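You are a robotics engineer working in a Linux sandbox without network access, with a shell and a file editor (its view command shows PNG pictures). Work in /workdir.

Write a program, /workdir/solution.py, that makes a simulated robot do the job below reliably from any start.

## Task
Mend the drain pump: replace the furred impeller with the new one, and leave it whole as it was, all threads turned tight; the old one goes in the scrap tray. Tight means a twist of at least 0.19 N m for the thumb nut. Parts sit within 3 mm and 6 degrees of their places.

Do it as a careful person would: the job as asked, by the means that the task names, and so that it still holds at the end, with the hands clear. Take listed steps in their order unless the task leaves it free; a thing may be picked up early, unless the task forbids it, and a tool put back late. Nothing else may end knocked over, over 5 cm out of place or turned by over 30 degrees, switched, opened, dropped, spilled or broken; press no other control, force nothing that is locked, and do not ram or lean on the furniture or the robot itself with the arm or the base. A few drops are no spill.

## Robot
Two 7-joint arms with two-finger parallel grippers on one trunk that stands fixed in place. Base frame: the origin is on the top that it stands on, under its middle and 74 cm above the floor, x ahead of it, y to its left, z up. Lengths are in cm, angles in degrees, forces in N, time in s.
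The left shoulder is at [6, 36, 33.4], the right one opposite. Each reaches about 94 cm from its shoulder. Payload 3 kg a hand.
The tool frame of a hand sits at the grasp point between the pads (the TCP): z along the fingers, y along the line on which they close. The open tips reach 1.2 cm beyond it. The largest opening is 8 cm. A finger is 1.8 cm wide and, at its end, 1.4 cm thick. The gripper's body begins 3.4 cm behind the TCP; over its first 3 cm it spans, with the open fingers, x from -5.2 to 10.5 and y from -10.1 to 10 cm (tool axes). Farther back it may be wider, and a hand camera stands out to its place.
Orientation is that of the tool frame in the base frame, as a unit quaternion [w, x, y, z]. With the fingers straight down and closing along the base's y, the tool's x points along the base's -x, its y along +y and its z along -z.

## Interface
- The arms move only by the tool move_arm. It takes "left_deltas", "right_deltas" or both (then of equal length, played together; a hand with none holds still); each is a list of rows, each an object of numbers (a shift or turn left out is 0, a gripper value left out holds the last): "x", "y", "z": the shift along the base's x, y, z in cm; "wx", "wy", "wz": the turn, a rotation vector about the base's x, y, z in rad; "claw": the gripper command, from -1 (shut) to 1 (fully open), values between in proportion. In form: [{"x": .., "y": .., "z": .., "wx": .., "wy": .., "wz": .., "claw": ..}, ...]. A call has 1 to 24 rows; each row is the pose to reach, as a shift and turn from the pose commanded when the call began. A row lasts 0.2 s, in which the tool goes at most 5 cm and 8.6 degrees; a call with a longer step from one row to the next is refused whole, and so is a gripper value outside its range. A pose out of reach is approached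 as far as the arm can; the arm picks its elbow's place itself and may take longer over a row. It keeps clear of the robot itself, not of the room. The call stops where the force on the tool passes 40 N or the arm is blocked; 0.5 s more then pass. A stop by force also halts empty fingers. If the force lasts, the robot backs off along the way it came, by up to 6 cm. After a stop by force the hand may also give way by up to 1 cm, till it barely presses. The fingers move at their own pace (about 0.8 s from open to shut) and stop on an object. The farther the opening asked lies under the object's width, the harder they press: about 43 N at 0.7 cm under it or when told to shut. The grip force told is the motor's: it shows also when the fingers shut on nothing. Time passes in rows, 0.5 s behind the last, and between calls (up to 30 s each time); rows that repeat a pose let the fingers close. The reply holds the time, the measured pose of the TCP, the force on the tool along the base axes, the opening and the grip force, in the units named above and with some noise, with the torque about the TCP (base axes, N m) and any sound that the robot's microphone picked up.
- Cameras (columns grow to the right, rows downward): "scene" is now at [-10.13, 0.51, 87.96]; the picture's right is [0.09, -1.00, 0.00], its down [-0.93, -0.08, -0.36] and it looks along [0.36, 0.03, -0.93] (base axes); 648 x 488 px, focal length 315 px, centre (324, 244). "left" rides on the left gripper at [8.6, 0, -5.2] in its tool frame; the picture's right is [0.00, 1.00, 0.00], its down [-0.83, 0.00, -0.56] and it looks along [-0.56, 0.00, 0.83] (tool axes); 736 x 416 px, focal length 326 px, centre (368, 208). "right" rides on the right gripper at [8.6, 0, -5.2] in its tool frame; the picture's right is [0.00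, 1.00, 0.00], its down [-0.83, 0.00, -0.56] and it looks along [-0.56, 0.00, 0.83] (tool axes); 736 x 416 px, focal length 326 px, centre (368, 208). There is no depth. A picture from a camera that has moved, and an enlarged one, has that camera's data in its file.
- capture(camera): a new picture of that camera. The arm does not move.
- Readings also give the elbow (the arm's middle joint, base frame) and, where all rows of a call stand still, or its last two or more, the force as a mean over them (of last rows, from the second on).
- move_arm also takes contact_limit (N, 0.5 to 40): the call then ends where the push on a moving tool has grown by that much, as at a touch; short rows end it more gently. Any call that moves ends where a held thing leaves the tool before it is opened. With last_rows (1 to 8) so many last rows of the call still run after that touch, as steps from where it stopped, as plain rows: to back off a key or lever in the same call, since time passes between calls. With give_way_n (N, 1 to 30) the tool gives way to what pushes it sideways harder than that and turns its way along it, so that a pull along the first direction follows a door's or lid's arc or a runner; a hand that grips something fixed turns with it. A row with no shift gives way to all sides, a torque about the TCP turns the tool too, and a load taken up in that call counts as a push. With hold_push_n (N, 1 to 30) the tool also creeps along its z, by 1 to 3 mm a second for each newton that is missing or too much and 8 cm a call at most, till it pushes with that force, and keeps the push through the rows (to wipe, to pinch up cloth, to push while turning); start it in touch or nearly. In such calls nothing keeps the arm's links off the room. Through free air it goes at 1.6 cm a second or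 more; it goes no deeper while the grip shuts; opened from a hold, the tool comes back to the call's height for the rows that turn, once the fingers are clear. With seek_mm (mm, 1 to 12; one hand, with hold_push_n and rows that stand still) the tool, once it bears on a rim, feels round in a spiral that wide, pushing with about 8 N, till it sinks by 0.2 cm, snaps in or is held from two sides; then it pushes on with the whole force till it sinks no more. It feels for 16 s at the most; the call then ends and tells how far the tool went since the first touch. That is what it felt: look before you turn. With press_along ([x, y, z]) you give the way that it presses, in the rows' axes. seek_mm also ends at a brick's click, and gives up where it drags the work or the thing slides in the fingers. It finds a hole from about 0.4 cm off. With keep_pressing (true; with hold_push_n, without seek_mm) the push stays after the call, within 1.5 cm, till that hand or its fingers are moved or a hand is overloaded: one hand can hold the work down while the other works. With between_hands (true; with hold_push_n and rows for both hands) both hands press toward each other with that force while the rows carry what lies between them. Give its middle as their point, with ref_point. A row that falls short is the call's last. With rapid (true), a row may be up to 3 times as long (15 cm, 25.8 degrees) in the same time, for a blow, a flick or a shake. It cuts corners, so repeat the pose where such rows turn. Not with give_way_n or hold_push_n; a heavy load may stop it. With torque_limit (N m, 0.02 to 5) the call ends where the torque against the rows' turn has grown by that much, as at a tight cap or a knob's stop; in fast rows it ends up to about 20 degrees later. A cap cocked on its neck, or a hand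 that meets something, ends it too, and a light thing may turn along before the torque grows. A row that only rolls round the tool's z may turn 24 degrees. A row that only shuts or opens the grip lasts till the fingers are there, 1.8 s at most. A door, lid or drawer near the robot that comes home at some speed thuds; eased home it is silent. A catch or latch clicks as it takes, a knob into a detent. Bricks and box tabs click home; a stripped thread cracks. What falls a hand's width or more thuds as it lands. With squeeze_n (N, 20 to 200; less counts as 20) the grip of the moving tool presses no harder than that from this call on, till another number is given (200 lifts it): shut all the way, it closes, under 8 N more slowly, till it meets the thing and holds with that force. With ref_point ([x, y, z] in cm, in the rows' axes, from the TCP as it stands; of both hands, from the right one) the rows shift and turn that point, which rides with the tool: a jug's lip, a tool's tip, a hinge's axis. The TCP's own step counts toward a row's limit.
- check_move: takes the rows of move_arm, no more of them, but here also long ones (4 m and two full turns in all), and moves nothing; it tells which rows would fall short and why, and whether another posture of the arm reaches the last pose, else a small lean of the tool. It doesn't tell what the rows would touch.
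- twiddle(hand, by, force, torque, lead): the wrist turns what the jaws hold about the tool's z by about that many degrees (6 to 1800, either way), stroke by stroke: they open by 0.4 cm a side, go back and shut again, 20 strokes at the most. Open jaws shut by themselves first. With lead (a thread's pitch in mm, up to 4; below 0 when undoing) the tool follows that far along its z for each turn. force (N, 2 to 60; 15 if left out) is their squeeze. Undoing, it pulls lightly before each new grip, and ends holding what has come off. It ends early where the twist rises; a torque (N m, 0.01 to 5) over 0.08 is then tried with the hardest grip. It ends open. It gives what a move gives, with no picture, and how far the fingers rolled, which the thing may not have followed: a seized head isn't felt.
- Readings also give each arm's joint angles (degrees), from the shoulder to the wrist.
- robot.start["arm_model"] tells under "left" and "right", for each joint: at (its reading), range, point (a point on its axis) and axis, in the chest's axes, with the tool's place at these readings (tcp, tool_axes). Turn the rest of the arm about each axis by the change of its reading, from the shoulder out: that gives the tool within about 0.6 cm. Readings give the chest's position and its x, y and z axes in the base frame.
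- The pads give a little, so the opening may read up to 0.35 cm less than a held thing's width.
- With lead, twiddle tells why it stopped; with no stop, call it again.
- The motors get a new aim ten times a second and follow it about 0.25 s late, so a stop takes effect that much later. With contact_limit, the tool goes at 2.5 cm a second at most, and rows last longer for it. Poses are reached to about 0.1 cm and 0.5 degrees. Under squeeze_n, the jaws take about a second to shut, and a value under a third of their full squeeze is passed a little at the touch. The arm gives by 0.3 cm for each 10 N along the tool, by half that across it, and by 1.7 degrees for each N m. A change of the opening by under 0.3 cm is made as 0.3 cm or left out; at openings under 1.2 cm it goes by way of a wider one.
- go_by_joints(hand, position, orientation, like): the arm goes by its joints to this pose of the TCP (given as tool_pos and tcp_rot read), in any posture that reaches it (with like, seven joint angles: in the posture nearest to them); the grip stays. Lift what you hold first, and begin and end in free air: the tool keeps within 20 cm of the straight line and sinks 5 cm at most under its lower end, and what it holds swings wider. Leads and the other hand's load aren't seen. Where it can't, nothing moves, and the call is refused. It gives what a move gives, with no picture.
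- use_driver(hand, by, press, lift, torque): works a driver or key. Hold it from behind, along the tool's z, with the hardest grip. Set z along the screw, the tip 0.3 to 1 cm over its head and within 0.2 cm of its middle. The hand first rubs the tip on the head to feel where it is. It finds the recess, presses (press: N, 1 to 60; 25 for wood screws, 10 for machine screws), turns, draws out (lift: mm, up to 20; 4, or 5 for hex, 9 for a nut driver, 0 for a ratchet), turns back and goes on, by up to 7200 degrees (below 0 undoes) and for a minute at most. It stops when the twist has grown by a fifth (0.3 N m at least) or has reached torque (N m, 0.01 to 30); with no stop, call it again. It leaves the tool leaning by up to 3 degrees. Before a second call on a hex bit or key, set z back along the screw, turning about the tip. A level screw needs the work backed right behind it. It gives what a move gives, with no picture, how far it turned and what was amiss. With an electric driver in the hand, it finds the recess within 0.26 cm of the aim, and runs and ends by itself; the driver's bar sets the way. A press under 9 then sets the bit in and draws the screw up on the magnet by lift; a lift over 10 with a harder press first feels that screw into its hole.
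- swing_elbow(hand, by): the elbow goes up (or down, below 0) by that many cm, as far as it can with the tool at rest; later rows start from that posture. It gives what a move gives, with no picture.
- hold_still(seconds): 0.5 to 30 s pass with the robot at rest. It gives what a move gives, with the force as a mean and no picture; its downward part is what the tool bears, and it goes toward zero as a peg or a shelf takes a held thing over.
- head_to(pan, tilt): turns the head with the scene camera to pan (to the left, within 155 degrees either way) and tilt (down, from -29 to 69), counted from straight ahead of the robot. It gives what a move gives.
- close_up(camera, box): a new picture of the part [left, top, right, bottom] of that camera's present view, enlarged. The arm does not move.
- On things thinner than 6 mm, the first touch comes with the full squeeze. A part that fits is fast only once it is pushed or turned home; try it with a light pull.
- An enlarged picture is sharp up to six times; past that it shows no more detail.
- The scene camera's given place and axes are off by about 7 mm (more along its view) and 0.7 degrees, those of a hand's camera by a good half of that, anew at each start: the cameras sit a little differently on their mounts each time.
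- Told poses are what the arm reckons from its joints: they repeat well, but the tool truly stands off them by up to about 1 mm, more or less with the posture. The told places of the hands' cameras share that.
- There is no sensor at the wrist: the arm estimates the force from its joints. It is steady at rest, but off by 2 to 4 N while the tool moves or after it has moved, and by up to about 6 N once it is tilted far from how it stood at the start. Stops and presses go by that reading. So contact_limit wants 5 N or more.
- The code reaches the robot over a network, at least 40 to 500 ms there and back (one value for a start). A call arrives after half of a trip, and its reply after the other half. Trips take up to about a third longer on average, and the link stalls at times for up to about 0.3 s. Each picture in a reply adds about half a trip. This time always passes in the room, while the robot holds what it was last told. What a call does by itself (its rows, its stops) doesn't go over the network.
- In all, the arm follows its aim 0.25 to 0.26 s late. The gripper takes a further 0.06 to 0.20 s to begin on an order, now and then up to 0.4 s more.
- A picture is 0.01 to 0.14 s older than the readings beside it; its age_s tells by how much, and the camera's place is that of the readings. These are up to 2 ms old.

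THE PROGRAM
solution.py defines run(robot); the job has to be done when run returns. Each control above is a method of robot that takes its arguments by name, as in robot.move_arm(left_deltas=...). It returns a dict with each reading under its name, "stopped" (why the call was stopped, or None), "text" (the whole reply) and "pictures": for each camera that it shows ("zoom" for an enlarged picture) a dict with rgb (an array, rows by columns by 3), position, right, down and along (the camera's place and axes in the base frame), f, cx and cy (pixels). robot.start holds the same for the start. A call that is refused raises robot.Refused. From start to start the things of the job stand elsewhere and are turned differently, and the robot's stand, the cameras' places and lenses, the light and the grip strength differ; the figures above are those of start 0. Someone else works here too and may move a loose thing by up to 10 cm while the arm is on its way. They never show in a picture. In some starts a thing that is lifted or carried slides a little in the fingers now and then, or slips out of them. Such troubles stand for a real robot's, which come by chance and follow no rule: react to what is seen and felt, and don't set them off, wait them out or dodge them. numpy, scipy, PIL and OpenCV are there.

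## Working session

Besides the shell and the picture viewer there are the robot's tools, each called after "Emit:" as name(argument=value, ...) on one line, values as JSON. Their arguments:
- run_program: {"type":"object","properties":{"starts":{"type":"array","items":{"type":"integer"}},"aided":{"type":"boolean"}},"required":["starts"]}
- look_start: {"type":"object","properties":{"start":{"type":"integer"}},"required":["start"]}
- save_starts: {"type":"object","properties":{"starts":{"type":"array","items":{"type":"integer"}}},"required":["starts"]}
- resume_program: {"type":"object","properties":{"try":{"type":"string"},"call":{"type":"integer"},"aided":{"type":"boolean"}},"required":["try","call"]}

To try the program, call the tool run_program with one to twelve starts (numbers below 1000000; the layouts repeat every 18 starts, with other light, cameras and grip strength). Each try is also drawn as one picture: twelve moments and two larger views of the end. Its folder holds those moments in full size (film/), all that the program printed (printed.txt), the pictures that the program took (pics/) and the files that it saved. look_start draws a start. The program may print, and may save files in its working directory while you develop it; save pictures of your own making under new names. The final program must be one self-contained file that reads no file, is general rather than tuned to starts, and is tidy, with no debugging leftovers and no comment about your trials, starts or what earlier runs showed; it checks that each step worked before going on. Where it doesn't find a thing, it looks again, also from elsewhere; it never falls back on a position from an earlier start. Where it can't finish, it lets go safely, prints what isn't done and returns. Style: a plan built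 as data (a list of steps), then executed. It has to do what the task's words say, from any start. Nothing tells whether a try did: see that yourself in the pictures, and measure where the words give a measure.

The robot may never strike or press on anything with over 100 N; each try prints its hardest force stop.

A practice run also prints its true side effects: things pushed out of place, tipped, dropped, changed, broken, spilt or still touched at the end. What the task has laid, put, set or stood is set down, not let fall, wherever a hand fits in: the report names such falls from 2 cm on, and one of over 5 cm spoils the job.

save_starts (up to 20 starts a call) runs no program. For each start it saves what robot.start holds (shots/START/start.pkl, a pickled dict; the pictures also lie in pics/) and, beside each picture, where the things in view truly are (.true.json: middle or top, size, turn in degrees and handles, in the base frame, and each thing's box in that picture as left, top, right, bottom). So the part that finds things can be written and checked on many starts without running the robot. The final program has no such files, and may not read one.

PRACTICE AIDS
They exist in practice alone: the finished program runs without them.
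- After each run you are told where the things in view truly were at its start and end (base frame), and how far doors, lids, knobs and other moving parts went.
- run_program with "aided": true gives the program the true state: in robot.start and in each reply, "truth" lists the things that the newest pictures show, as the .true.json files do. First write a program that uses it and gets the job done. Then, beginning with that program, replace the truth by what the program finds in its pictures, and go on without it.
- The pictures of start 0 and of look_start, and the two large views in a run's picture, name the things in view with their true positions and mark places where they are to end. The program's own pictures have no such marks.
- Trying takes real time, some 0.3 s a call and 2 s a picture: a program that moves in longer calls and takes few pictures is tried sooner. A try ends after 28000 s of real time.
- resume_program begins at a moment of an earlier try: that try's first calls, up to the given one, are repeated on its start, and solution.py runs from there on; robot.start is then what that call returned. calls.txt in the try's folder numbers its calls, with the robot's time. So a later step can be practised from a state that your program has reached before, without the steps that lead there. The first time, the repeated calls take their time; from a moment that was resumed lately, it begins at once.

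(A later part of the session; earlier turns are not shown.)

```bash
cd /workdir && cat my/p/f_job.py
```

```text
# ---------------------------------------------------------------- handling the parts

FULL_SQUEEZE, NUT_SQUEEZE = 200, 40
BEARING_TWIST, TIGHT_TWIST, PRESS_HOME, PRESS_FIT = 0.29, 0.24, 30, 1.0
LEAST_STROKE, MOST_TURNING, TRIAL_LIFT = 39, 2 * 360 * THREAD_LENGTH / THREAD_PITCH, 0.33
REGRIPS, SHOVE, OPEN_BENCH = 6, 9, 22


def missing(part, complaint):
    """The trouble of a part that isn't where it was believed to be; it will be searched for."""
    part.lost = True
    return Trouble(f"the {part.name} {complaint}")


def grasp_costs(part):
    """How poor each grasp of the part's present grip is: infinite where the hand would run into the part itself."""
    grip = part.grip
    tools, cost = part.T @ grip.grasps, np.linspace(0, 12, len(grip.grasps)) + 15 * part.grips.index(grip)
    open_ = np.flatnonzero(np.isfinite(leaning_cost(tools)) & (room_below(tools, grip.opening) > 0))
    for rise, opening in ((0, grip.width + 0.3), (0.6, grip.opening), (1.2, grip.opening), (2, grip.opening), (3, grip.opening)):
        middles, radii = hand_balls(opening)
        open_ = open_[(distance([part.body], apply_all(raised(tools[open_], rise), middles)) - radii).min(1) > -0.05]
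    cost[np.setdiff1d(range(len(cost)), open_)] = np.inf
    if not part.level:
        rests = np.array([most_upright(part, grasp) for grasp in grip.grasps[open_]]).reshape(-1, 4, 4)
        cost[open_] += tilt_of(rests) / 2 + 8 * apply_all(rests, part.hull)[..., 2].min(1)
    return cost


class Job(Bench):
    """The steps of the job. Each can be taken up again at whatever point it was broken off."""

    def in_hand(self, part):
        return part.carrier in self.arms

    def check_jaws(self, part):
        if abs(self.worker.width - part.grip.width) > 0.3:
            raise Trouble(f"the jaws don't hold the {part.name}")

    def check_hold(self, view, part):
        """Make sure that the part is still in the hand, and note how it sits there and whether it has slid."""
        self.check_jaws(part)
        across = unit(np.cross((0, 1, 0), apply(part.offset, part.hull.mean(0)) - CAMERA_MOUNT[:3, 3]))

        def shifted(x):
            return nudge(np.r_[x[0] * across + (0, x[1], 0), x[2:]]) @ part.offset
        term = (view, part.shapes, lambda x: (view.cam, view.tool @ shifted(x)), [])
        x, support = best_fit([term], (0.05, 0.03, 0.2, 0.5, 8), 8, 0.82)
        if support > 0.65 and abs(x[0]) < 0.06 and abs(x[3]) < 1.5:
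            part.offset = shifted(x)
            return
        part.askew = True
        term = (view, part.shapes, lambda x: (view.cam, view.tool @ nudge(x) @ part.offset), [])
        x, support = best_fit([term], (0.25, 0.03, 0.7, 0.5, 8, 2), 100, 0.85)
        if support > SEEN:
            part.offset = nudge(x) @ part.offset

    # ---- taking

    def go_over(self, part, goals=None, carrier=None):
        """Bring an open hand over a part, if possible for a grasp that can leave it at one of the goals.
        Gives the grasp, or None."""
        options = []
        for grip in part.grips[:1] if part.carrier is self.pump or goals is not None else part.grips:
            part.grip, grasps = grip, grip.grasps
            own = grasp_costs(part)
            for arm in self.arms:
                cost = own + 25 * (arm is not self.worker)
                open_ = np.isfinite(cost)
                cost[open_] += self.effort_to_work(arm, part.T @ grasps[open_], part, part.carrier)
                open_ = np.isfinite(cost)
                if goals is not None:
                    there = (goals[:, None] @ grasps[open_]).reshape(-1, 4, 4)
                    cost[open_] += self.effort_to_work(arm, there, part, carrier).reshape(len(goals), -1).min(0)
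                if np.isfinite(cost).any():
                    options.append((arm, grip, cost))
        for arm, grip, cost in sorted(options, key=lambda option: option[2].min()):
            part.grip = grip
            self.put_to_work(arm)
            best = self.go_over_easiest(arm, part.T @ grip.grasps, cost, grip.opening)
            if best is not None:
                return grip.grasps[best]
        return None if goals is None else self.go_over(part)

    def shoves(self, arm, part):
        """Pushes with one finger of the open hand that give a part more room: their first and last tool poses, and their costs."""
        hull, lengths = apply(part.T, part.hull), np.arange(1, SHOVE + 1)
        hands = np.array([T @ pose((0, side * (WIDE / 2 + 0.7), 0)) for side in (-1, 1)
                          for T in from_above(max(0, hull[:, 2].min()) + 1.4, pitches=range(-75, 76, 15))])
        starts, ways, gains = [], [], []
        for way in circle(1, 0, 16):
            moved = hull + (0, 0, 0.65) + lengths[:, None, None] * way
            gaps = distance(self.bodies(part), moved).min(1)
            room = gaps.clip(0, 8) + distance(self.bodies()[:1], moved).min(1).clip(0, 15) + moved[..., 0].min(1).clip(None, OPEN_BENCH)
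            side = np.cross(way, (0, 0, 1))
            along, across = ((hull - part.centre) @ axis for axis in (way, side))
            for off in (0, 0.6 * across.min(), 0.6 * across.max()):
                behind = part.centre * (1, 1, 0) + off * side + (along[np.abs(across - off) < 1.8].min() - 1.6) * way
                starts.append(pose(behind) @ hands)
                ways.append(way)
                gains.append(np.where(np.minimum.accumulate(gaps) > 0, room + lengths / 2 - 2 * (off != 0), -np.inf))
        starts, ways, gains = np.vstack(starts), np.repeat(ways, len(hands), axis=0), np.repeat(gains, len(hands), axis=0)

        def pushed(length):
            ends = starts.copy()
            ends[:, :3, 3] += np.reshape(length, (-1, 1)) * ways
            return ends
        cost, totals = np.where(np.isfinite(gains[:, 2]), leaning_cost(starts), np.inf), np.full(gains.shape, np.inf)
        for rise in (0, HOVER / 2, HOVER):
            cost = self.add_effort(cost, 0.1, arm, raised(starts, rise), WIDE)
        for length in lengths[2::2]:
            cost = self.add_effort(cost, 0.1, arm, pushed(length), WIDE, [part])
            totals[:, length - 1] = cost - 5 * gains[:, length - 1]
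        return starts, pushed(lengths[totals.argmin(1)]), totals.min(1)

    def shove(self, part):
        """Push a part that no hand can close on, and find it again."""
        for arm in sorted(self.arms, key=lambda arm: arm is not self.worker):
            starts, ends, cost = self.shoves(arm, part)
            if np.isfinite(cost).any():
                self.put_to_work(arm)
                best = self.go_over_easiest(arm, starts, cost, WIDE)
                if best is not None:
                    arm.refused.append(starts[best])
                    if not arm.come_down(starts[best]):
                        arm.feel_to(ends[best], limit=10)
                    arm.feel_to(starts[best], raised(starts[best], HOVER), limit=15)
                    part.lost = True
                    self.search(part)
                    return
        raise missing(part, "is out of the hands' reach")

    def hover_over(self, part, goals, carrier):
        """Bring an open hand over the part where it truly is; gives the grasp."""
        for _ in range(6):
            grasp, arm = self.go_over(part, goals if part.level else None, carrier), self.worker
            if part.carrier is self.pump:
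                if grasp is None:
                    raise Trouble(f"no hand can get at the {part.name}")
                if not self.see_on_pump(arm.look(), part):
                    raise missing(part, "isn't seen on the pump")
            elif grasp is None:
                self.shove(part)
            elif not self.see_loose(arm.look(), part):
                self.search(part)
            if grasp is not None and is_near(raised(part.T @ grasp, HOVER), arm.aim, 0.7, 6):
                return grasp
        raise missing(part, "isn't where it was seen")

    def seize(self, part, goals=None, carrier=None):
        grasp, arm = self.hover_over(part, goals, carrier), self.worker
        if arm.come_down(part.T @ grasp):
            if not is_near(arm.T, part.T @ grasp, 0.3, 3):
                arm.refused.append(part.T @ grasp)
                raise missing(part, "has something in the fingers' way")
            arm.move([raised(arm.T, 0.15)])
        view = arm.look()
        if view.shows(apply(part.T, part.hull), self.bodies(part)).mean() > 0.4:
            T, support = self.fit_part(view, part, part.T)
            if support < SEEN or not is_near(T, part.T, 0.25, 6):
                arm.refused += [] if part.carrier is self.pump else [part.T @ grasp]
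                raise missing(part, "isn't between the fingers")
            part.stand(T, part.carrier)
        arm.jaws(SHUT, squeeze_n=FULL_SQUEEZE)
        self.check_jaws(part)

    def lift(self, part):
        """Lift the part that the jaws have closed on, which has centred it between them."""
        arm = self.worker
        held, clear = inverse(arm.aim) @ part.T, raised(arm.aim, HOVER)
        held[1, 3] = 0
        if arm.feel_to(raised(arm.aim, 2.5), limit=part.pull):
            raise missing(part, "doesn't come free")
        part.carrier, part.offset, part.askew = arm, held, not part.level or part.grip is not part.grips[0]
        arm.move(stretch(arm.aim, clear, 1.5))
        self.check_jaws(part)

    def pick_up(self, part, goals=None, carrier=None):
        if not self.in_hand(part):
            self.seize(part, goals, carrier)
            self.lift(part)

    # ---- leaving

    def bring_over(self, part, places, carrier, extra=0.0):
        """Hold the part over the easiest of these poses on a carrier (None: the bench), having looked at both.
        Gives the tool pose at which it would be there, or None if this hold can't take it to any."""
        arm, extra = self.worker, extra + np.zeros(len(places))

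        def tools():
            return (carrier.T if carrier else np.eye(4)) @ places @ inverse(part.offset)

        for _ in range(6):
            if part.askew and carrier is self.pump:
                return None
            cost, open_ = extra.copy(), np.isfinite(extra)
            cost[open_] += self.effort_to_work(arm, tools()[open_], part, carrier)
            best = self.go_over_easiest(arm, tools(), cost)
            if best is None:
                return None
            view = arm.look()
            self.check_hold(view, part)
            if carrier is self.pump:
                self.refresh_pump(view)
                ready = not part.askew
            elif carrier is self.tray:
                ready = self.see_loose(view, self.tray)
                if not ready:
                    self.search(self.tray)
            else:
                ready = self.bareness([view], places[[best], :3, 3] * (1, 1, 0), part.radius + 1)[0] >= 0
                if not ready:
                    extra[apart(places, places[best])[0] < 2 * part.radius + 1] = np.inf
            if ready and is_near(raised(tools()[best], HOVER), arm.aim, 1.0 if carrier else 2.5, 6):
                return tools()[best]
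        raise Trouble(f"the {part.name} can't be brought over its place")

    def lower(self, part, tool, carrier, early=0.0):
        """Lower the held part till it touches, which should be with the tool at this pose or so much higher."""
        arm = self.worker
        arm.come_down(tool, min(1.0 if part.askew else 0.45, room_below(tool, part.grip.opening)) - early, limit=6)
        self.check_jaws(part)
        if arm.T[2, 3] - tool[2, 3] > early + (0.25 if carrier is self.pump else 1.5):
            part.askew = True
            raise Trouble(f"the {part.name} catches on the way down")

    def let_go(self, part, T, carrier):
        """Open the jaws, draw back, and see how the part has come to rest; on the pump, that has to be on its seat."""
        arm = self.worker
        part.stand(T, carrier)
        arm.jaws(part.grip.opening)
        back = arm.aim @ pose((0, 0, 0 if part.level else -3))
        arm.move(stretch(arm.aim, back, 1.5) + stretch(back, raised(back, HOVER), 1.5))
        if carrier is self.pump:
            if not (self.see_on_pump(arm.look(), part) and is_near(part.seats, part.offset, 0.22, 4).any()):
                raise missing(part, "doesn't sit in its place")
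        elif part.askew or not self.see_loose(arm.look(), part, reach=2):
            part.lost = True
            self.search(part)

    def put(self, part, tool, carrier):
        self.lower(part, tool, carrier)
        self.let_go(part, tool @ part.offset, carrier)

    def set_aside(self, part, goals=None, carrier=None):
        """Leave the held part on the bench near the pump, where a hand that can take it on to the goals reaches it."""
        spots, room = self.free_spots(part)
        cost = np.where(room < 3, np.inf, apart(spots, self.pump.T)[0] / 4 + (6 - room).clip(0))
        cost += 0.7 * (OPEN_BENCH - distance(self.bodies()[:1], spots[..., :3, 3])).clip(0)
        rest = most_upright(part, inverse(part.offset))
        if tilt_of(rest) > 0:
            cost += 3 * (12 - room).clip(0)
        elif goals is not None:
            grasps = part.grips[0].grasps
            onward = {arm: self.effort_to_work(arm, (goals[:, None] @ grasps).reshape(-1, 4, 4), part, carrier) for arm in self.arms}
            arm = min(onward, key=lambda arm: onward[arm].min() + 10 * (arm is not self.worker))
            again = spots.reshape(-1, 4, 4) @ grasps[onward[arm].argmin() % len(grasps)]
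            cost += self.effort_to_work(arm, again, part, None).reshape(cost.shape).min(1, keepdims=True).clip(0, 200)
        tool = self.bring_over(part, spots.reshape(-1, 4, 4) @ rest, None, cost.ravel())
        if tool is None:
            raise Trouble(f"there is no room to put the {part.name} down")
        self.put(part, tool, None)

    def carry(self, part, places, carrier):
        """Bring the part over one of these poses on a carrier, changing the hold on the bench if need be."""
        for _ in range(REGRIPS):
            self.pick_up(part, carrier.T @ places, carrier)
            tool = self.bring_over(part, places, carrier)
            if tool is not None:
                return tool
            self.set_aside(part, carrier.T @ places, carrier)
        raise Trouble(f"no hold takes the {part.name} to the {carrier.name}")

    # ---- turning nuts

    def stroke_ends(self, nut):
        """The free swing, shortened to what the robot can follow from the tool's present yaw."""
        arm, ends = self.worker, []
        for end in self.free_swing(arm, nut):
            poses = rolling(arm.aim, end - arm.yaw, step=13)
            reached = self.first_barred(arm, poses)
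            ends.append(end if reached == len(poses) else arm.yaw + (end - arm.yaw) * max(0, reached - 1) / len(poses))
        if ends[1] - ends[0] < LEAST_STROKE:
            arm.refused.append(arm.aim)
            raise Trouble(f"the hand has no room to turn the {nut.name}")
        return ends

    def turn_nut(self, nut, to_yaw, **options):
        """One stroke, with the hand following the thread. Gives True where a limit among the options ended it."""
        arm, from_yaw, out = self.worker, self.worker.yaw, nut.thread_left

        def out_at(yaw):
            return np.clip(out + THREAD_PITCH * (yaw - from_yaw) / 360, 0, THREAD_LENGTH)
        stopped = arm.move(rolling(arm.aim, to_yaw - from_yaw, out_at(to_yaw) - out), **options)
        nut.offset = raised(nut.seats[0], out_at(arm.yaw))
        return stopped

    def regrip(self, nut, at_yaw):
        arm = self.worker
        arm.jaws(nut.grip.opening)
        over = raised(nut.tool(arm.yaw), 0.3)
        arm.move([over, *rolling(over, at_yaw - arm.yaw), nut.tool(at_yaw)])
        arm.jaws(SHUT, squeeze_n=NUT_SQUEEZE)
        self.check_jaws(nut)

    def is_threaded(self):
        """Try the nut in the jaws with a light pull; one that is free stays lifted."""
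        arm, height = self.worker, self.worker.T[2, 3]
        rest = raised(arm.aim, height - arm.aim[2, 3])
        arm.move([raised(rest, TRIAL_LIFT)] * 2)
        threaded = arm.T[2, 3] - height < 0.4 * TRIAL_LIFT
        if threaded:
            arm.move([rest])
        return threaded

    def holds_twist(self, nut):
        """Turn on in small steps till the twist reads high, and measure it by what goes when the jaws open."""
        arm = self.worker
        for _ in range(LEAST_STROKE // 3):
            arm.move(rolling(arm.aim, -3) * 2)
            if arm.twist > BEARING_TWIST:
                break
        twist = arm.twist
        arm.move([arm.aim] * 3, nut.grip.opening)
        return twist - arm.twist > TIGHT_TWIST

    def screw_off(self, nut):
        """Turn the nut in the jaws up its stud till it is free."""
        low, high = self.stroke_ends(nut)
        for _ in range(math.ceil(MOST_TURNING / (high - low))):
            self.turn_nut(nut, high)
            if nut.thread_left > THREAD_LENGTH - THREAD_PITCH and not self.is_threaded():
                return
            self.regrip(nut, low)
        raise Trouble(f"the {nut.name} doesn't come off")

    def catch_thread(self, nut, low, high):
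        """Turn the nut on the stud's tip under a light push till it holds."""
        arm = self.worker
        for _ in range(1 + math.ceil(720 / (high - low))):
            arm.move([raised(arm.aim, -0.12)], squeeze_n=NUT_SQUEEZE)
            arm.move(rolling(arm.aim, low - arm.yaw), torque_limit=BEARING_TWIST)
            if self.is_threaded():
                return
            arm.feel_to(raised(arm.aim, -TRIAL_LIFT), step=0.05)
            self.regrip(nut, high)
        raise missing(nut, "doesn't catch its thread")

    def screw_down(self, nut):
        """Turn the nut in the jaws down its stud till it is tight."""
        arm, (low, high) = self.worker, self.stroke_ends(nut)
        self.catch_thread(nut, low, high)
        for _ in range(6 + math.ceil(MOST_TURNING / (high - low))):
            if arm.yaw - low < LEAST_STROKE:
                self.regrip(nut, high)
            from_yaw = arm.yaw
            bears = self.turn_nut(nut, low, torque_limit=BEARING_TWIST)
            if nut.thread_left < 0.01 or bears and (nut.thread_left < 0.12 or from_yaw - arm.yaw < 30):
                self.regrip(nut, max(arm.yaw, low + LEAST_STROKE))
                if self.holds_twist(nut):
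                    return
                self.regrip(nut, high)
        raise Trouble(f"the {nut.name} doesn't come tight")

    # ---- the steps

    def get_ready(self):
        if not self.carried_by(self.pump):
            self.survey()
        tools = self.pump.T @ np.array([pose((0, 0, NUT_SEAT), pointing_down(yaw)) for yaw in range(0, 360, 15)])
        self.put_to_work(min(self.arms, key=lambda arm: self.effort(arm, tools, 4, [self.pump]).clip(0, 30).mean()))

    def take_off(self, part):
        """Take a part off the pump and leave it standing on the bench."""
        for _ in range(REGRIPS):
            self.pick_up(part)
            self.set_aside(part)
            if part.level:
                return
        raise Trouble(f"the {part.name} doesn't stay standing")

    def unscrew(self, nut):
        if nut.carrier is self.pump:
            self.seize(nut)
            self.screw_off(nut)
            self.lift(nut)
        self.take_off(nut)

    def look_at(self, thing):
        self.search(thing)

    def scrap(self, part):
        if part.carrier is self.tray and self.go_over(part) is None:
            return
        places = itertools.product((-2.4, 0, 2.4), (-0.9, 0, 0.9), [TRAY_FLOOR], range(0, 360, 30))
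        self.put(part, self.carry(part, np.array([upright(*place) for place in places]), self.tray), self.tray)
        if part.carrier is not self.tray:
            raise Trouble(f"the {part.name} isn't in the tray")

    def press_on(self, part):
        tool = self.carry(part, part.seats, self.pump)
        arm, goal = self.worker, tool @ part.offset
        self.lower(part, tool, self.pump, early=PRESS_FIT)
        arm.press(PRESS_HOME, PRESS_FIT + 1.4)
        self.let_go(part, raised(goal, max(0, arm.T[2, 3] - tool[2, 3])), self.pump)

    def seat(self, part):
        self.put(part, self.carry(part, part.seats, self.pump), self.pump)

    def screw_on(self, nut):
        if nut.carrier is self.pump:
            self.seize(nut)
        else:
            self.lower(nut, self.carry(nut, nut.seats, self.pump), self.pump, early=THREAD_LENGTH)
            nut.carrier, nut.offset = self.pump, raised(nut.seats[0], THREAD_LENGTH)
        self.screw_down(nut)
        self.let_go(nut, self.pump.T @ nut.seats[0], self.pump)

    def stand_clear(self):
        self.park(self.worker)

    # ---- when something goes wrong

    def recover(self):
        """Note a part that has left the hand, let go of what isn't being carried, and rise clear."""
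        arm = self.worker
        if arm is None:
            return
        for part in self.carried_by(arm):
            if arm.width < part.grip.width - 0.3:
                part.stand(upright(*part.T[:2, 3]))
                part.lost = True
        if not self.carried_by(arm):
            arm.jaws(np.clip(arm.width + 0.6, 3, WIDE))
        arm.feel_to(raised(arm.aim, np.clip(20 - arm.aim[2, 3], 0.5, HOVER)), limit=15)

    def give_up(self):
        """Put down what the hand holds, if need be right where it is, and move away."""
        arm = self.worker
        if arm is None:
            return
        with contextlib.suppress(Trouble):
            for part in self.carried_by(arm):
                self.set_aside(part)
        with contextlib.suppress(Trouble):
            for part in self.carried_by(arm):
                arm.feel_to(raised(arm.aim, -part.T[2, 3]), step=0.2)
                self.let_go(part, part.T, None)
        with contextlib.suppress(Trouble):
            self.stand_clear()


# ---------------------------------------------------------------- the plan

PLAN = [
    (Job.get_ready,),
    (Job.unscrew, "left nut"),
    (Job.unscrew, "right nut"),
    (Job.take_off, "clamp plate"),
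    (Job.take_off, "pump housing"),
    (Job.look_at, "scrap tray"),
    (Job.scrap, "furred impeller"),
    (Job.look_at, "new impeller"),
    (Job.press_on, "new impeller"),
    (Job.seat, "pump housing"),
    (Job.seat, "clamp plate"),
    (Job.screw_on, "left nut"),
    (Job.screw_on, "right nut"),
    (Job.stand_clear,),
]
ATTEMPTS = 7


def title(step):
    return " ".join([step[0].__name__.replace("_", " "), *step[1:]])


def attempt(job, step):
    """Do one step, taking it up again after trouble; gives whether it is done."""
    action, things = step[0], [job.things[name] for name in step[1:]]
    for arm in job.arms:
        arm.refused.clear()
    for _ in range(ATTEMPTS):
        try:
            for thing in things:
                if thing.lost:
                    job.search(thing)
            action(job, *things)
            return True
        except Trouble as trouble:
            print(f"{title(step)}: {trouble}")
            with contextlib.suppress(Trouble):
                job.recover()
    return False


def run(robot):
    job = Job(robot)
    for done, step in enumerate(PLAN):
        if not attempt(job, step):
            job.give_up()
            print("Not done:", ", ".join(map(title, PLAN[done:])))
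            return
    print("The pump is mended.")
```

```bash
cd /workdir && cat my/p/a_geometry.py my/p/b_things.py
```

```text
"""Mend the drain pump: swap its furred impeller for the new one.

The job is the list PLAN at the end of this file, which run() works through step by step.
Things are found in the hand cameras' pictures, first roughly by their colours and then exactly by
fitting their shapes to edges. Lengths are in cm, angles in degrees, forces in N; poses are 4 x 4 matrices.
"""
import contextlib
import itertools
import math
import re

import cv2
import numpy as np
from scipy.spatial.transform import Rotation


class Trouble(Exception):
    """Something did not go as it should; the step is then taken up again."""


# ---------------------------------------------------------------- poses

def pose(xyz=(0, 0, 0), turn=None):
    T = np.eye(4)
    T[:3, 3] = xyz
    if turn is not None:
        T[:3, :3] = turn
    return T


def rot(axis, degrees):
    return Rotation.from_euler(axis, degrees, degrees=True).as_matrix()


def upright(x=0.0, y=0.0, z=0.0, yaw=0.0):
    return pose((x, y, z), rot("z", yaw))


def pointing_down(yaw, pitch=0.0, roll=0.0):
    """The tool's turn with the fingers down and the camera looking toward yaw; pitch lifts the camera."""
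    return rot("ZXY", (yaw, roll, 180 + pitch))


def nudge(six):
    """A small motion: a shift, and a rotation vector in degrees."""
    return pose(six[:3], Rotation.from_rotvec(six[3:], degrees=True).as_matrix())


def inverse(T):
    return pose(-T[:3, :3].T @ T[:3, 3], T[:3, :3].T)


def apply(T, points):
    return np.asarray(points, float) @ T[:3, :3].T + T[:3, 3]


def apply_all(poses, points):
    return np.einsum("...ij,mj->...mi", poses[..., :3, :3], points) + poses[..., None, :3, 3]


def raised(T, by):
    return pose((0, 0, by)) @ T


def unit(vectors):
    return vectors / (np.linalg.norm(vectors, axis=-1, keepdims=True) + 1e-12)


def wrapped(degrees, period=360):
    return (degrees + period / 2) % period - period / 2


def yaw_of(T):
    return math.degrees(math.atan2(T[1, 0], T[0, 0]))


def apart(A, B):
    """The distance and the angle between poses."""
    cosine = (np.sum(A[..., :3, :3] * B[..., :3, :3], axis=(-2, -1)) - 1) / 2
    return np.linalg.norm(A[..., :3, 3] - B[..., :3, 3], axis=-1), np.degrees(np.arccos(np.clip(cosine, -1, 1)))


def is_near(A, B, length, angle):
    return np.logical_and(*(found <= most for found, most in zip(apart(A, B), (length, angle))))


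def tilt_of(T):
    """How far a pose's z axis is from pointing up."""
    return np.degrees(np.arccos(T[..., 2, 2].clip(-1, 1)))


def circle(radius, z, count, at=(0, 0)):
    a = 2 * math.pi * (np.arange(count) + 0.5) / count
    return np.c_[at[0] + radius * np.cos(a), at[1] + radius * np.sin(a), np.full(count, z)]


def lattice(xs, ys, zs):
    return np.array(list(itertools.product(xs, ys, zs)), float)


def segment(a, b, gap):
    """Points along a line, with its direction at each."""
    a, b = np.array(a, float), np.array(b, float)
    count = max(1, int(np.linalg.norm(b - a) / gap))
    return a + (np.arange(count)[:, None] + 0.5) / count * (b - a), np.tile(unit(b - a), (count, 1))


# ---------------------------------------------------------------- shapes
# In its own frame a shape tells its edges as seen from an eye, which points it hides from that eye,
# and how far points are from it. A body is a pair: a list of shapes and a pose.

SKIN = 0.03
FAR = 99.0


class Lines:
    """Edges without any bulk."""

    def __init__(self, *ends):
        self.T, self.ends = np.eye(4), ends

    def edges(self, eye, gap):
        return [segment(a, b, gap) for a, b in self.ends]

    def hides(self, eye, points):
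        return False

    def distance(self, points):
        return FAR


class Ring(Lines):
    """A round edge without any bulk."""

    def __init__(self, radius, z, at=(0, 0, 0)):
        self.T, self.radius, self.z = pose(at), radius, z

    def edges(self, eye, gap):
        points = circle(self.radius, self.z, max(10, int(2 * math.pi * self.radius / gap)))
        return [(points, unit(np.cross((0, 0, 1), points)))]


class Rod:
    """A cylinder along z; rims are the heights at which it shows a round edge."""

    def __init__(self, radius, low, high, at=(0, 0, 0), turn=None, rims=(), sides=True):
        self.T, self.radius, self.low, self.high, self.rims, self.sides = pose(at, turn), radius, low, high, rims, sides

    def edges(self, eye, gap):
        found = [edge for z in self.rims for edge in Ring(self.radius, z).edges(eye, gap)]
        away = math.hypot(eye[0], eye[1])
        if self.sides and away > 1.5 * self.radius:
            for sign in (-1, 1):
                a = math.atan2(eye[1], eye[0]) + sign * math.acos(self.radius / away)
                x, y = self.radius * math.cos(a), self.radius * math.sin(a)
                found.append(segment((x, y, self.low), (x, y, self.high), gap))
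        return found

    def hides(self, eye, points):
        x, y, z = points.T
        dx, dy, dz = (eye - points).T
        square = dx * dx + dy * dy + 1e-12
        nearest = -(x * dx + y * dy) / square
        root = nearest ** 2 - (x * x + y * y - (self.radius - SKIN) ** 2) / square
        half = np.sqrt(np.maximum(root, 0))
        caps = (np.array([[self.low + SKIN], [self.high - SKIN]]) - z) / (dz + 1e-12)
        return np.maximum(nearest - half, caps.min(0)).clip(0) < np.minimum(nearest + half, caps.max(0)).clip(None, 1)

    def distance(self, points):
        across = np.hypot(points[..., 0], points[..., 1]) - self.radius
        along = np.maximum(self.low - points[..., 2], points[..., 2] - self.high)
        return np.hypot(across.clip(0), along.clip(0))


class Block:
    """A box; trim is the length of its rounded corners, and a plain box shows no edges."""

    def __init__(self, xs, ys, zs, at=(0, 0, 0), turn=None, trim=0.0, plain=False):
        self.T, self.trim, self.plain = pose(at, turn), trim, plain
        self.span = np.sort(np.array([xs, ys, zs], float), axis=1).T

    def edges(self, eye, gap):
        found = []
        for axis in range(0 if self.plain else 2 if self.trim else 3):
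            others = [(axis + 1) % 3, (axis + 2) % 3]
            for corner in itertools.product(*self.span[:, others].T):
                ends = self.span + [[self.trim], [-self.trim]]
                ends[:, others] = corner
                found.append(segment(*ends, gap))
        return found

    def hides(self, eye, points):
        t = ((self.span + [[SKIN], [-SKIN]])[:, None] - points) / (eye - points + 1e-12)
        return t.min(0).max(1).clip(0) < t.max(0).min(1).clip(None, 1)

    def distance(self, points):
        outside = np.maximum(self.span[0] - points, points - self.span[1]).clip(0)
        return np.sqrt(np.einsum("...i,...i", outside, outside))


def hidden(bodies, eye, points):
    out = np.zeros(len(points), bool)
    for shapes, T in bodies:
        for shape in shapes:
            back = inverse(T @ shape.T)
            out |= shape.hides(apply(back, eye), apply(back, points))
    return out


def distance(bodies, points):
    out = np.full(points.shape[:-1], FAR)
    for shapes, T in bodies:
        for shape in shapes:
            out = np.minimum(out, shape.distance(apply(inverse(T @ shape.T), points)))
    return out


def outline(shapes, T, eye, gap, others=()):
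    """The points and directions, in the body's own frame, of those edges that the eye sees."""
    found = [(apply(shape.T, points), along @ shape.T[:3, :3].T)
             for shape in shapes for points, along in shape.edges(apply(inverse(T @ shape.T), eye), gap)]
    points, along = (np.vstack(column) for column in zip(*found))
    seen = ~hidden([(shapes, T), *others], eye, apply(T, points))
    return points[seen], along[seen]


# ---------------------------------------------------------------- the things of the job

class Thing:
    """Something with a shape and marks (points that do or don't show a colour); it looks the same again when turned
    by its symmetry. Its pose is kept relative to what carries it: the pump, the tray, an arm, or None for the bench."""

    def __init__(self, name, shapes, marks, radius, symmetry=360):
        self.name, self.shapes, self.marks, self.radius, self.symmetry = name, shapes, marks, radius, symmetry
        self.carrier, self.offset, self.lost = None, None, True

    @property
    def T(self):
        return self.offset if self.carrier is None else self.carrier.T @ self.offset

    @property
    def body(self):
        return self.shapes, self.T

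    def stand(self, T, carrier=None):
        self.carrier, self.offset = carrier, T if carrier is None else inverse(carrier.T) @ T
        self.lost = False


class Grip:
    """Tool poses that take a part by one feature, the best first; what the jaws then read, and their opening around it."""

    def __init__(self, width, opening, grasps):
        self.width, self.opening, self.grasps = width, opening, np.array(grasps)


def from_above(height, spins=range(0, 360, 15), pitches=range(-45, 46, 15)):
    """Grasps on a part's axis that keep the finger tips at the same level however the hand is pitched."""
    turns = [pointing_down(spin, pitch) for pitch in sorted(pitches, key=abs) for spin in spins]
    return [pose((0, 0, height - FINGER_TIP[2] + np.abs(turn[2]) @ FINGER_TIP), turn) for turn in turns]


def from_all_sides(*points, spins=range(0, 360, 15)):
    """Grasps that have one of these points between the pads, at their middle or nearer to their ends and edges."""
    turns = [pointing_down(spin, pitch) for pitch in range(0, 360, 15) for spin in spins]
    on_pads = [(x, 0, z) for z in (0, 0.35, 0.7) for x in (0, 0.45, -0.45)]
    return [pose(point - turn @ on_pad, turn) for on_pad in on_pads for point in points for turn in turns]


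class Part(Thing):
    """A part of the pump, with its origin under its middle.

    seats: its poses on the pump that are all alike; play: how far it may be off them across and along its axis;
    pull: the most that it may take to lift it there; grips: the usual one, then those for a part that has fallen.
    """

    def __init__(self, name, shapes, marks, radius, symmetry, colour, seats, play, pull, grips):
        super().__init__(name, shapes, marks, radius, symmetry)
        self.colour, self.seats, self.play, self.pull = colour, np.array(seats), play, pull
        self.grips, self.grip, self.askew = grips, grips[0], False
        self.hull = np.vstack([outline(shapes, np.eye(4), eye, 1.0)[0] for eye in FAR * np.vstack([np.eye(3), -np.eye(3)])])
        self.hull = np.unique(self.hull.round(1), axis=0)

    @property
    def centre(self):
        return apply(self.T, self.hull.mean(0))

    @property
    def level(self):
        """Whether it stands upright on the bench or on what carries it."""
        return tilt_of(self.offset) < 4 and (self.carrier is not None or self.offset[2, 3] < 0.25)


class Nut(Part):
    @property
    def thread_left(self):
        """How far the nut is, on its stud, from being right down."""
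        return self.offset[2, 3] - NUT_SEAT

    def tool(self, yaw, T=None):
        return pose(apply(self.T if T is None else T, self.grips[0].grasps[0, :3, 3]), pointing_down(yaw))


STUD_Y, SHAFT_SEAT, HOUSING_SEAT, PLATE_SEAT, NUT_SEAT = 4.6, 7.7, 7.0, 10.7, 11.1
THREAD_PITCH, THREAD_LENGTH = 0.1, 0.6
TRAY_FLOOR = 0.4
FINGER_TIP = (0.9, 0, 1.2)
COIL = [Block((2.5, 5.8), (-2.5, 2.5), (0.6, 5))]


def make_pump():
    """Its origin is on the bench under the shaft, the outlet points along -x and the studs stand on y."""
    shapes = [Block((-5, 6.03), (-8.52, 8.52), (0, 0.58), trim=0.3),
              Block((-3.37, 3.37), (-5.96, 5.96), (6.3, 7), trim=1.6),
              Block((-5.6, -3.3), (-2.8, 1.2), (6.3, 7), plain=True),
              Block((-3, 5.8), (-2.5, 2.5), (0.6, 5), plain=True),
              Block((-2.5, 2.5), (-4.3, 4.3), (0.6, 6.4), plain=True),
              Ring(0.6, SHAFT_SEAT), Rod(0.3, SHAFT_SEAT, 8.86), Ring(0.18, 9.11)]
    shapes += [Ring(0.39, 0.98, (x, y, 0)) for x in (-3.6, 4.6) for y in (-7.2, 7.2)]
    shapes += [Block((-5, -4), ys, (7, 9.4), plain=True) for ys in ((-2.6, -1.8), (0.2, 1))]
    for at in ((0, STUD_Y, 0), (0, -STUD_Y, 0)):
        shapes += [Rod(0.625, 7, PLATE_SEAT, at), Rod(0.3, PLATE_SEAT, 11.76, at), Ring(0.27, 11.96, at)]
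    marks = {"green": lattice((-4.4, -2.2, 0.5, 3, 5.4), (-7.7, 7.7), [0.6]),
             "brass": np.vstack([circle(0.7, 12.5, 5, (0, y)) for y in (-STUD_Y, STUD_Y)]),
             "cream": lattice((-3.6, -4.6, -5.5), [-0.8], [9.3]),
             "not green": np.vstack([lattice((-3, 4), (-9.5, 9.5), [0.3]), lattice((-6, 7), (-7, 7), [0.3])])}
    return Thing("pump", shapes, marks, 10.5)


def make_nut(name, y):
    shapes = [Rod(1.25, 0.4, 1.4, rims=[0.4, 1.4]), Rod(0.66, 0, 0.4, rims=[0]), Ring(0.45, 0), Ring(0.3, 1.4)]
    marks = {"brass": circle(0.75, 1.3, 12), "not brass": circle(1.9, 0.8, 8)}
    seats = [upright(0, y, NUT_SEAT, yaw) for yaw in range(0, 360, 15)]
    grips = [Grip(2.37, 3.0, from_above(1.5)), Grip(2.37, 3.3, from_all_sides((0, 0, 0.9), (0, 0, 0.55)))]
    return Nut(name, shapes, marks, 1.3, 1, "brass", seats, play=(0.015, 0.3), pull=10, grips=grips)


def make_plate():
    shapes = [Block((-2.2, 2.2), (-6, 6), (0, 0.4), trim=0.05), Ring(1.38, 0.4)]
    shapes += [Ring(0.36, 0.4, (0, y, 0)) for y in (-STUD_Y, STUD_Y)]
    shapes += [Block((1.91 * s, 2.2 * s), (-2.18, 2.18), (0.2, 1.7), trim=0.05) for s in (-1, 1)]
    marks = {"edge": np.vstack([lattice((-2.2, 2.2), (-5.5, -4.5, -3.5, 3.5, 4.5, 5.5), [0.3]),
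                                lattice((-1.5, -0.5, 0.5, 1.5), (-6, 6), [0.3]), lattice((-2.05, 2.05), (-1.5, 0, 1.5), [1.7]),
                                lattice([0], (-1.38, 1.38, -STUD_Y, STUD_Y), [0.4])]),
             "not edge": np.vstack([lattice((-1.1, 1.1), (-4.6, 4.6), [0.4]), lattice((-3.4, 3.4), (-5, 5), [0]),
                                    lattice([0], (-7.2, 7.2), [0])])}
    across = from_all_sides((0, 0, 1.3), (0, -1.8, 1.3), (0, 1.8, 1.3), (0, -4.5, 0.2), (0, 4.5, 0.2), spins=(90, 270))
    by_a_tab = from_all_sides((-2.05, 0, 1.3), (2.05, 0, 1.3), spins=(0, 180))
    grips = [Grip(4.33, 6.5, from_above(1.77, spins=(90, 270))), Grip(4.35, 6.5, across + by_a_tab)]
    return Part("clamp plate", shapes, marks, 6.4, 180, "grey", [upright(z=PLATE_SEAT)], play=(0.12, 0.04), pull=15, grips=grips)


def make_housing():
    shapes = [Rod(2.855, 0, 3.7, rims=[0, 3.7]), Rod(1.3, 3.7, 5.65), Ring(0.974, 5.8),
              Rod(0.955, 2.7, 6, (0, -0.8, 1.61), rot("y", -90), rims=[6])]
    marks = {"cream": np.vstack([circle(2.3, 3.7, 10), lattice((-3.6, -4.3, -5, -5.6), [-0.8], [2])]),
             "not cream": circle(4.2, 2.5, 10)[[0, 1, 2, 3, 7, 8, 9]]}
    grips = [Grip(2.45, 4.2, from_above(5.15)), Grip(2.45, 4.6, from_all_sides((0, 0, 5))),
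             Grip(5.6, 8, from_all_sides((0, 0, 1.85)))]
    return Part("pump housing", shapes, marks, 6.2, 360, "cream", [upright(z=HOUSING_SEAT)], play=(0.1, 0.06), pull=15, grips=grips)


def make_impeller(name, colour):
    shapes = [Rod(2, 0, 0.2, rims=[0, 0.2]), Rod(0.75, 0, 1.17, sides=False), Rod(0.75, 1.17, 2.38), Ring(0.65, 2.5)]
    shapes += [Block((0.7, 1.94), (-0.1, 0.1), (0.1, 1.17), turn=rot("z", 90 + 60 * k)) for k in range(6)]
    marks = {colour: np.vstack([circle(1.45, 0.5, 10), circle(0.35, 2.3, 3)]), "not " + colour: circle(2.7, 0.6, 8)}
    seats = [upright(z=SHAFT_SEAT, yaw=yaw) for yaw in range(0, 360, 60)]
    grips = [Grip(1.39, 3.0, from_above(2.65)), Grip(3.9, 6.0, from_all_sides((0, 0, 0.5))),
             Grip(1.39, 2.6, from_above(2.65, range(0, 360, 5), range(-60, 61, 5)))]
    return Part(name, shapes, marks, 2.0, 60, colour, seats, play=(0.02, 0.3), pull=38, grips=grips)


def make_tray():
    shapes = [Block((-5.6, 5.6), (-4.1, 4.1), (0, TRAY_FLOOR), plain=True)]
    shapes += [Block((-6.4, 6.4), (4.4 * s, 5 * s), (0, 3), plain=True) for s in (-1, 1)]
    shapes += [Block((5.9 * s, 6.5 * s), (-4.9, 4.9), (0, 3), plain=True) for s in (-1, 1)]

    def frame(x, y):
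        return np.vstack([lattice((-x, x), (-3, 0, 3), [3]), lattice((-4.5, -1.5, 1.5, 4.5), (-y, y), [3])])
    marks = {"red": np.vstack([frame(5.9, 4.4), lattice((-2, 2), [0], [1])]), "not red": frame(7.2, 5.7)}
    return Thing("scrap tray", shapes, marks, 8.2, 180)


def make_leaflet():
    """A tent of card; its printed face looks along -y."""
    slope = rot("x", 63.2)
    shapes = [Block((-21, 21), (0, 29.7), (-0.2, 0), (0, -9.65, 0), slope, trim=0.05),
              Block((-21, 21), (-3, 9.65), (0, 13), plain=True), Block((-21, 21), (2, 7), (0, 22), plain=True)]

    def on_face(*places):
        return apply(pose((0, -9.65, 0), slope), [(across, up, 0) for across, up in places])
    marks = {"green": on_face((-17.5, 19.5), (-14, 17.8), (-11.5, 19), (-7.5, 5), (-1, 3), (2, 4.5), (6.3, 10), (6.3, 4),
                              (6.3, 7), (18.3, 10), (18.3, 7), (18.3, 3.7), (9, 11.2), (16, 11.2)),
             "blue": on_face((-4.7, 19.8), (-1.3, 25.2), (12.3, 6.8)),
             "paper": on_face(*itertools.product((-19.8, 20.1), (2, 9, 16, 23, 28.5)), (4, 28), (12, 28), (-10, 1), (10, 1))}
    return Thing("leaflet", shapes, marks, 23.0)
```

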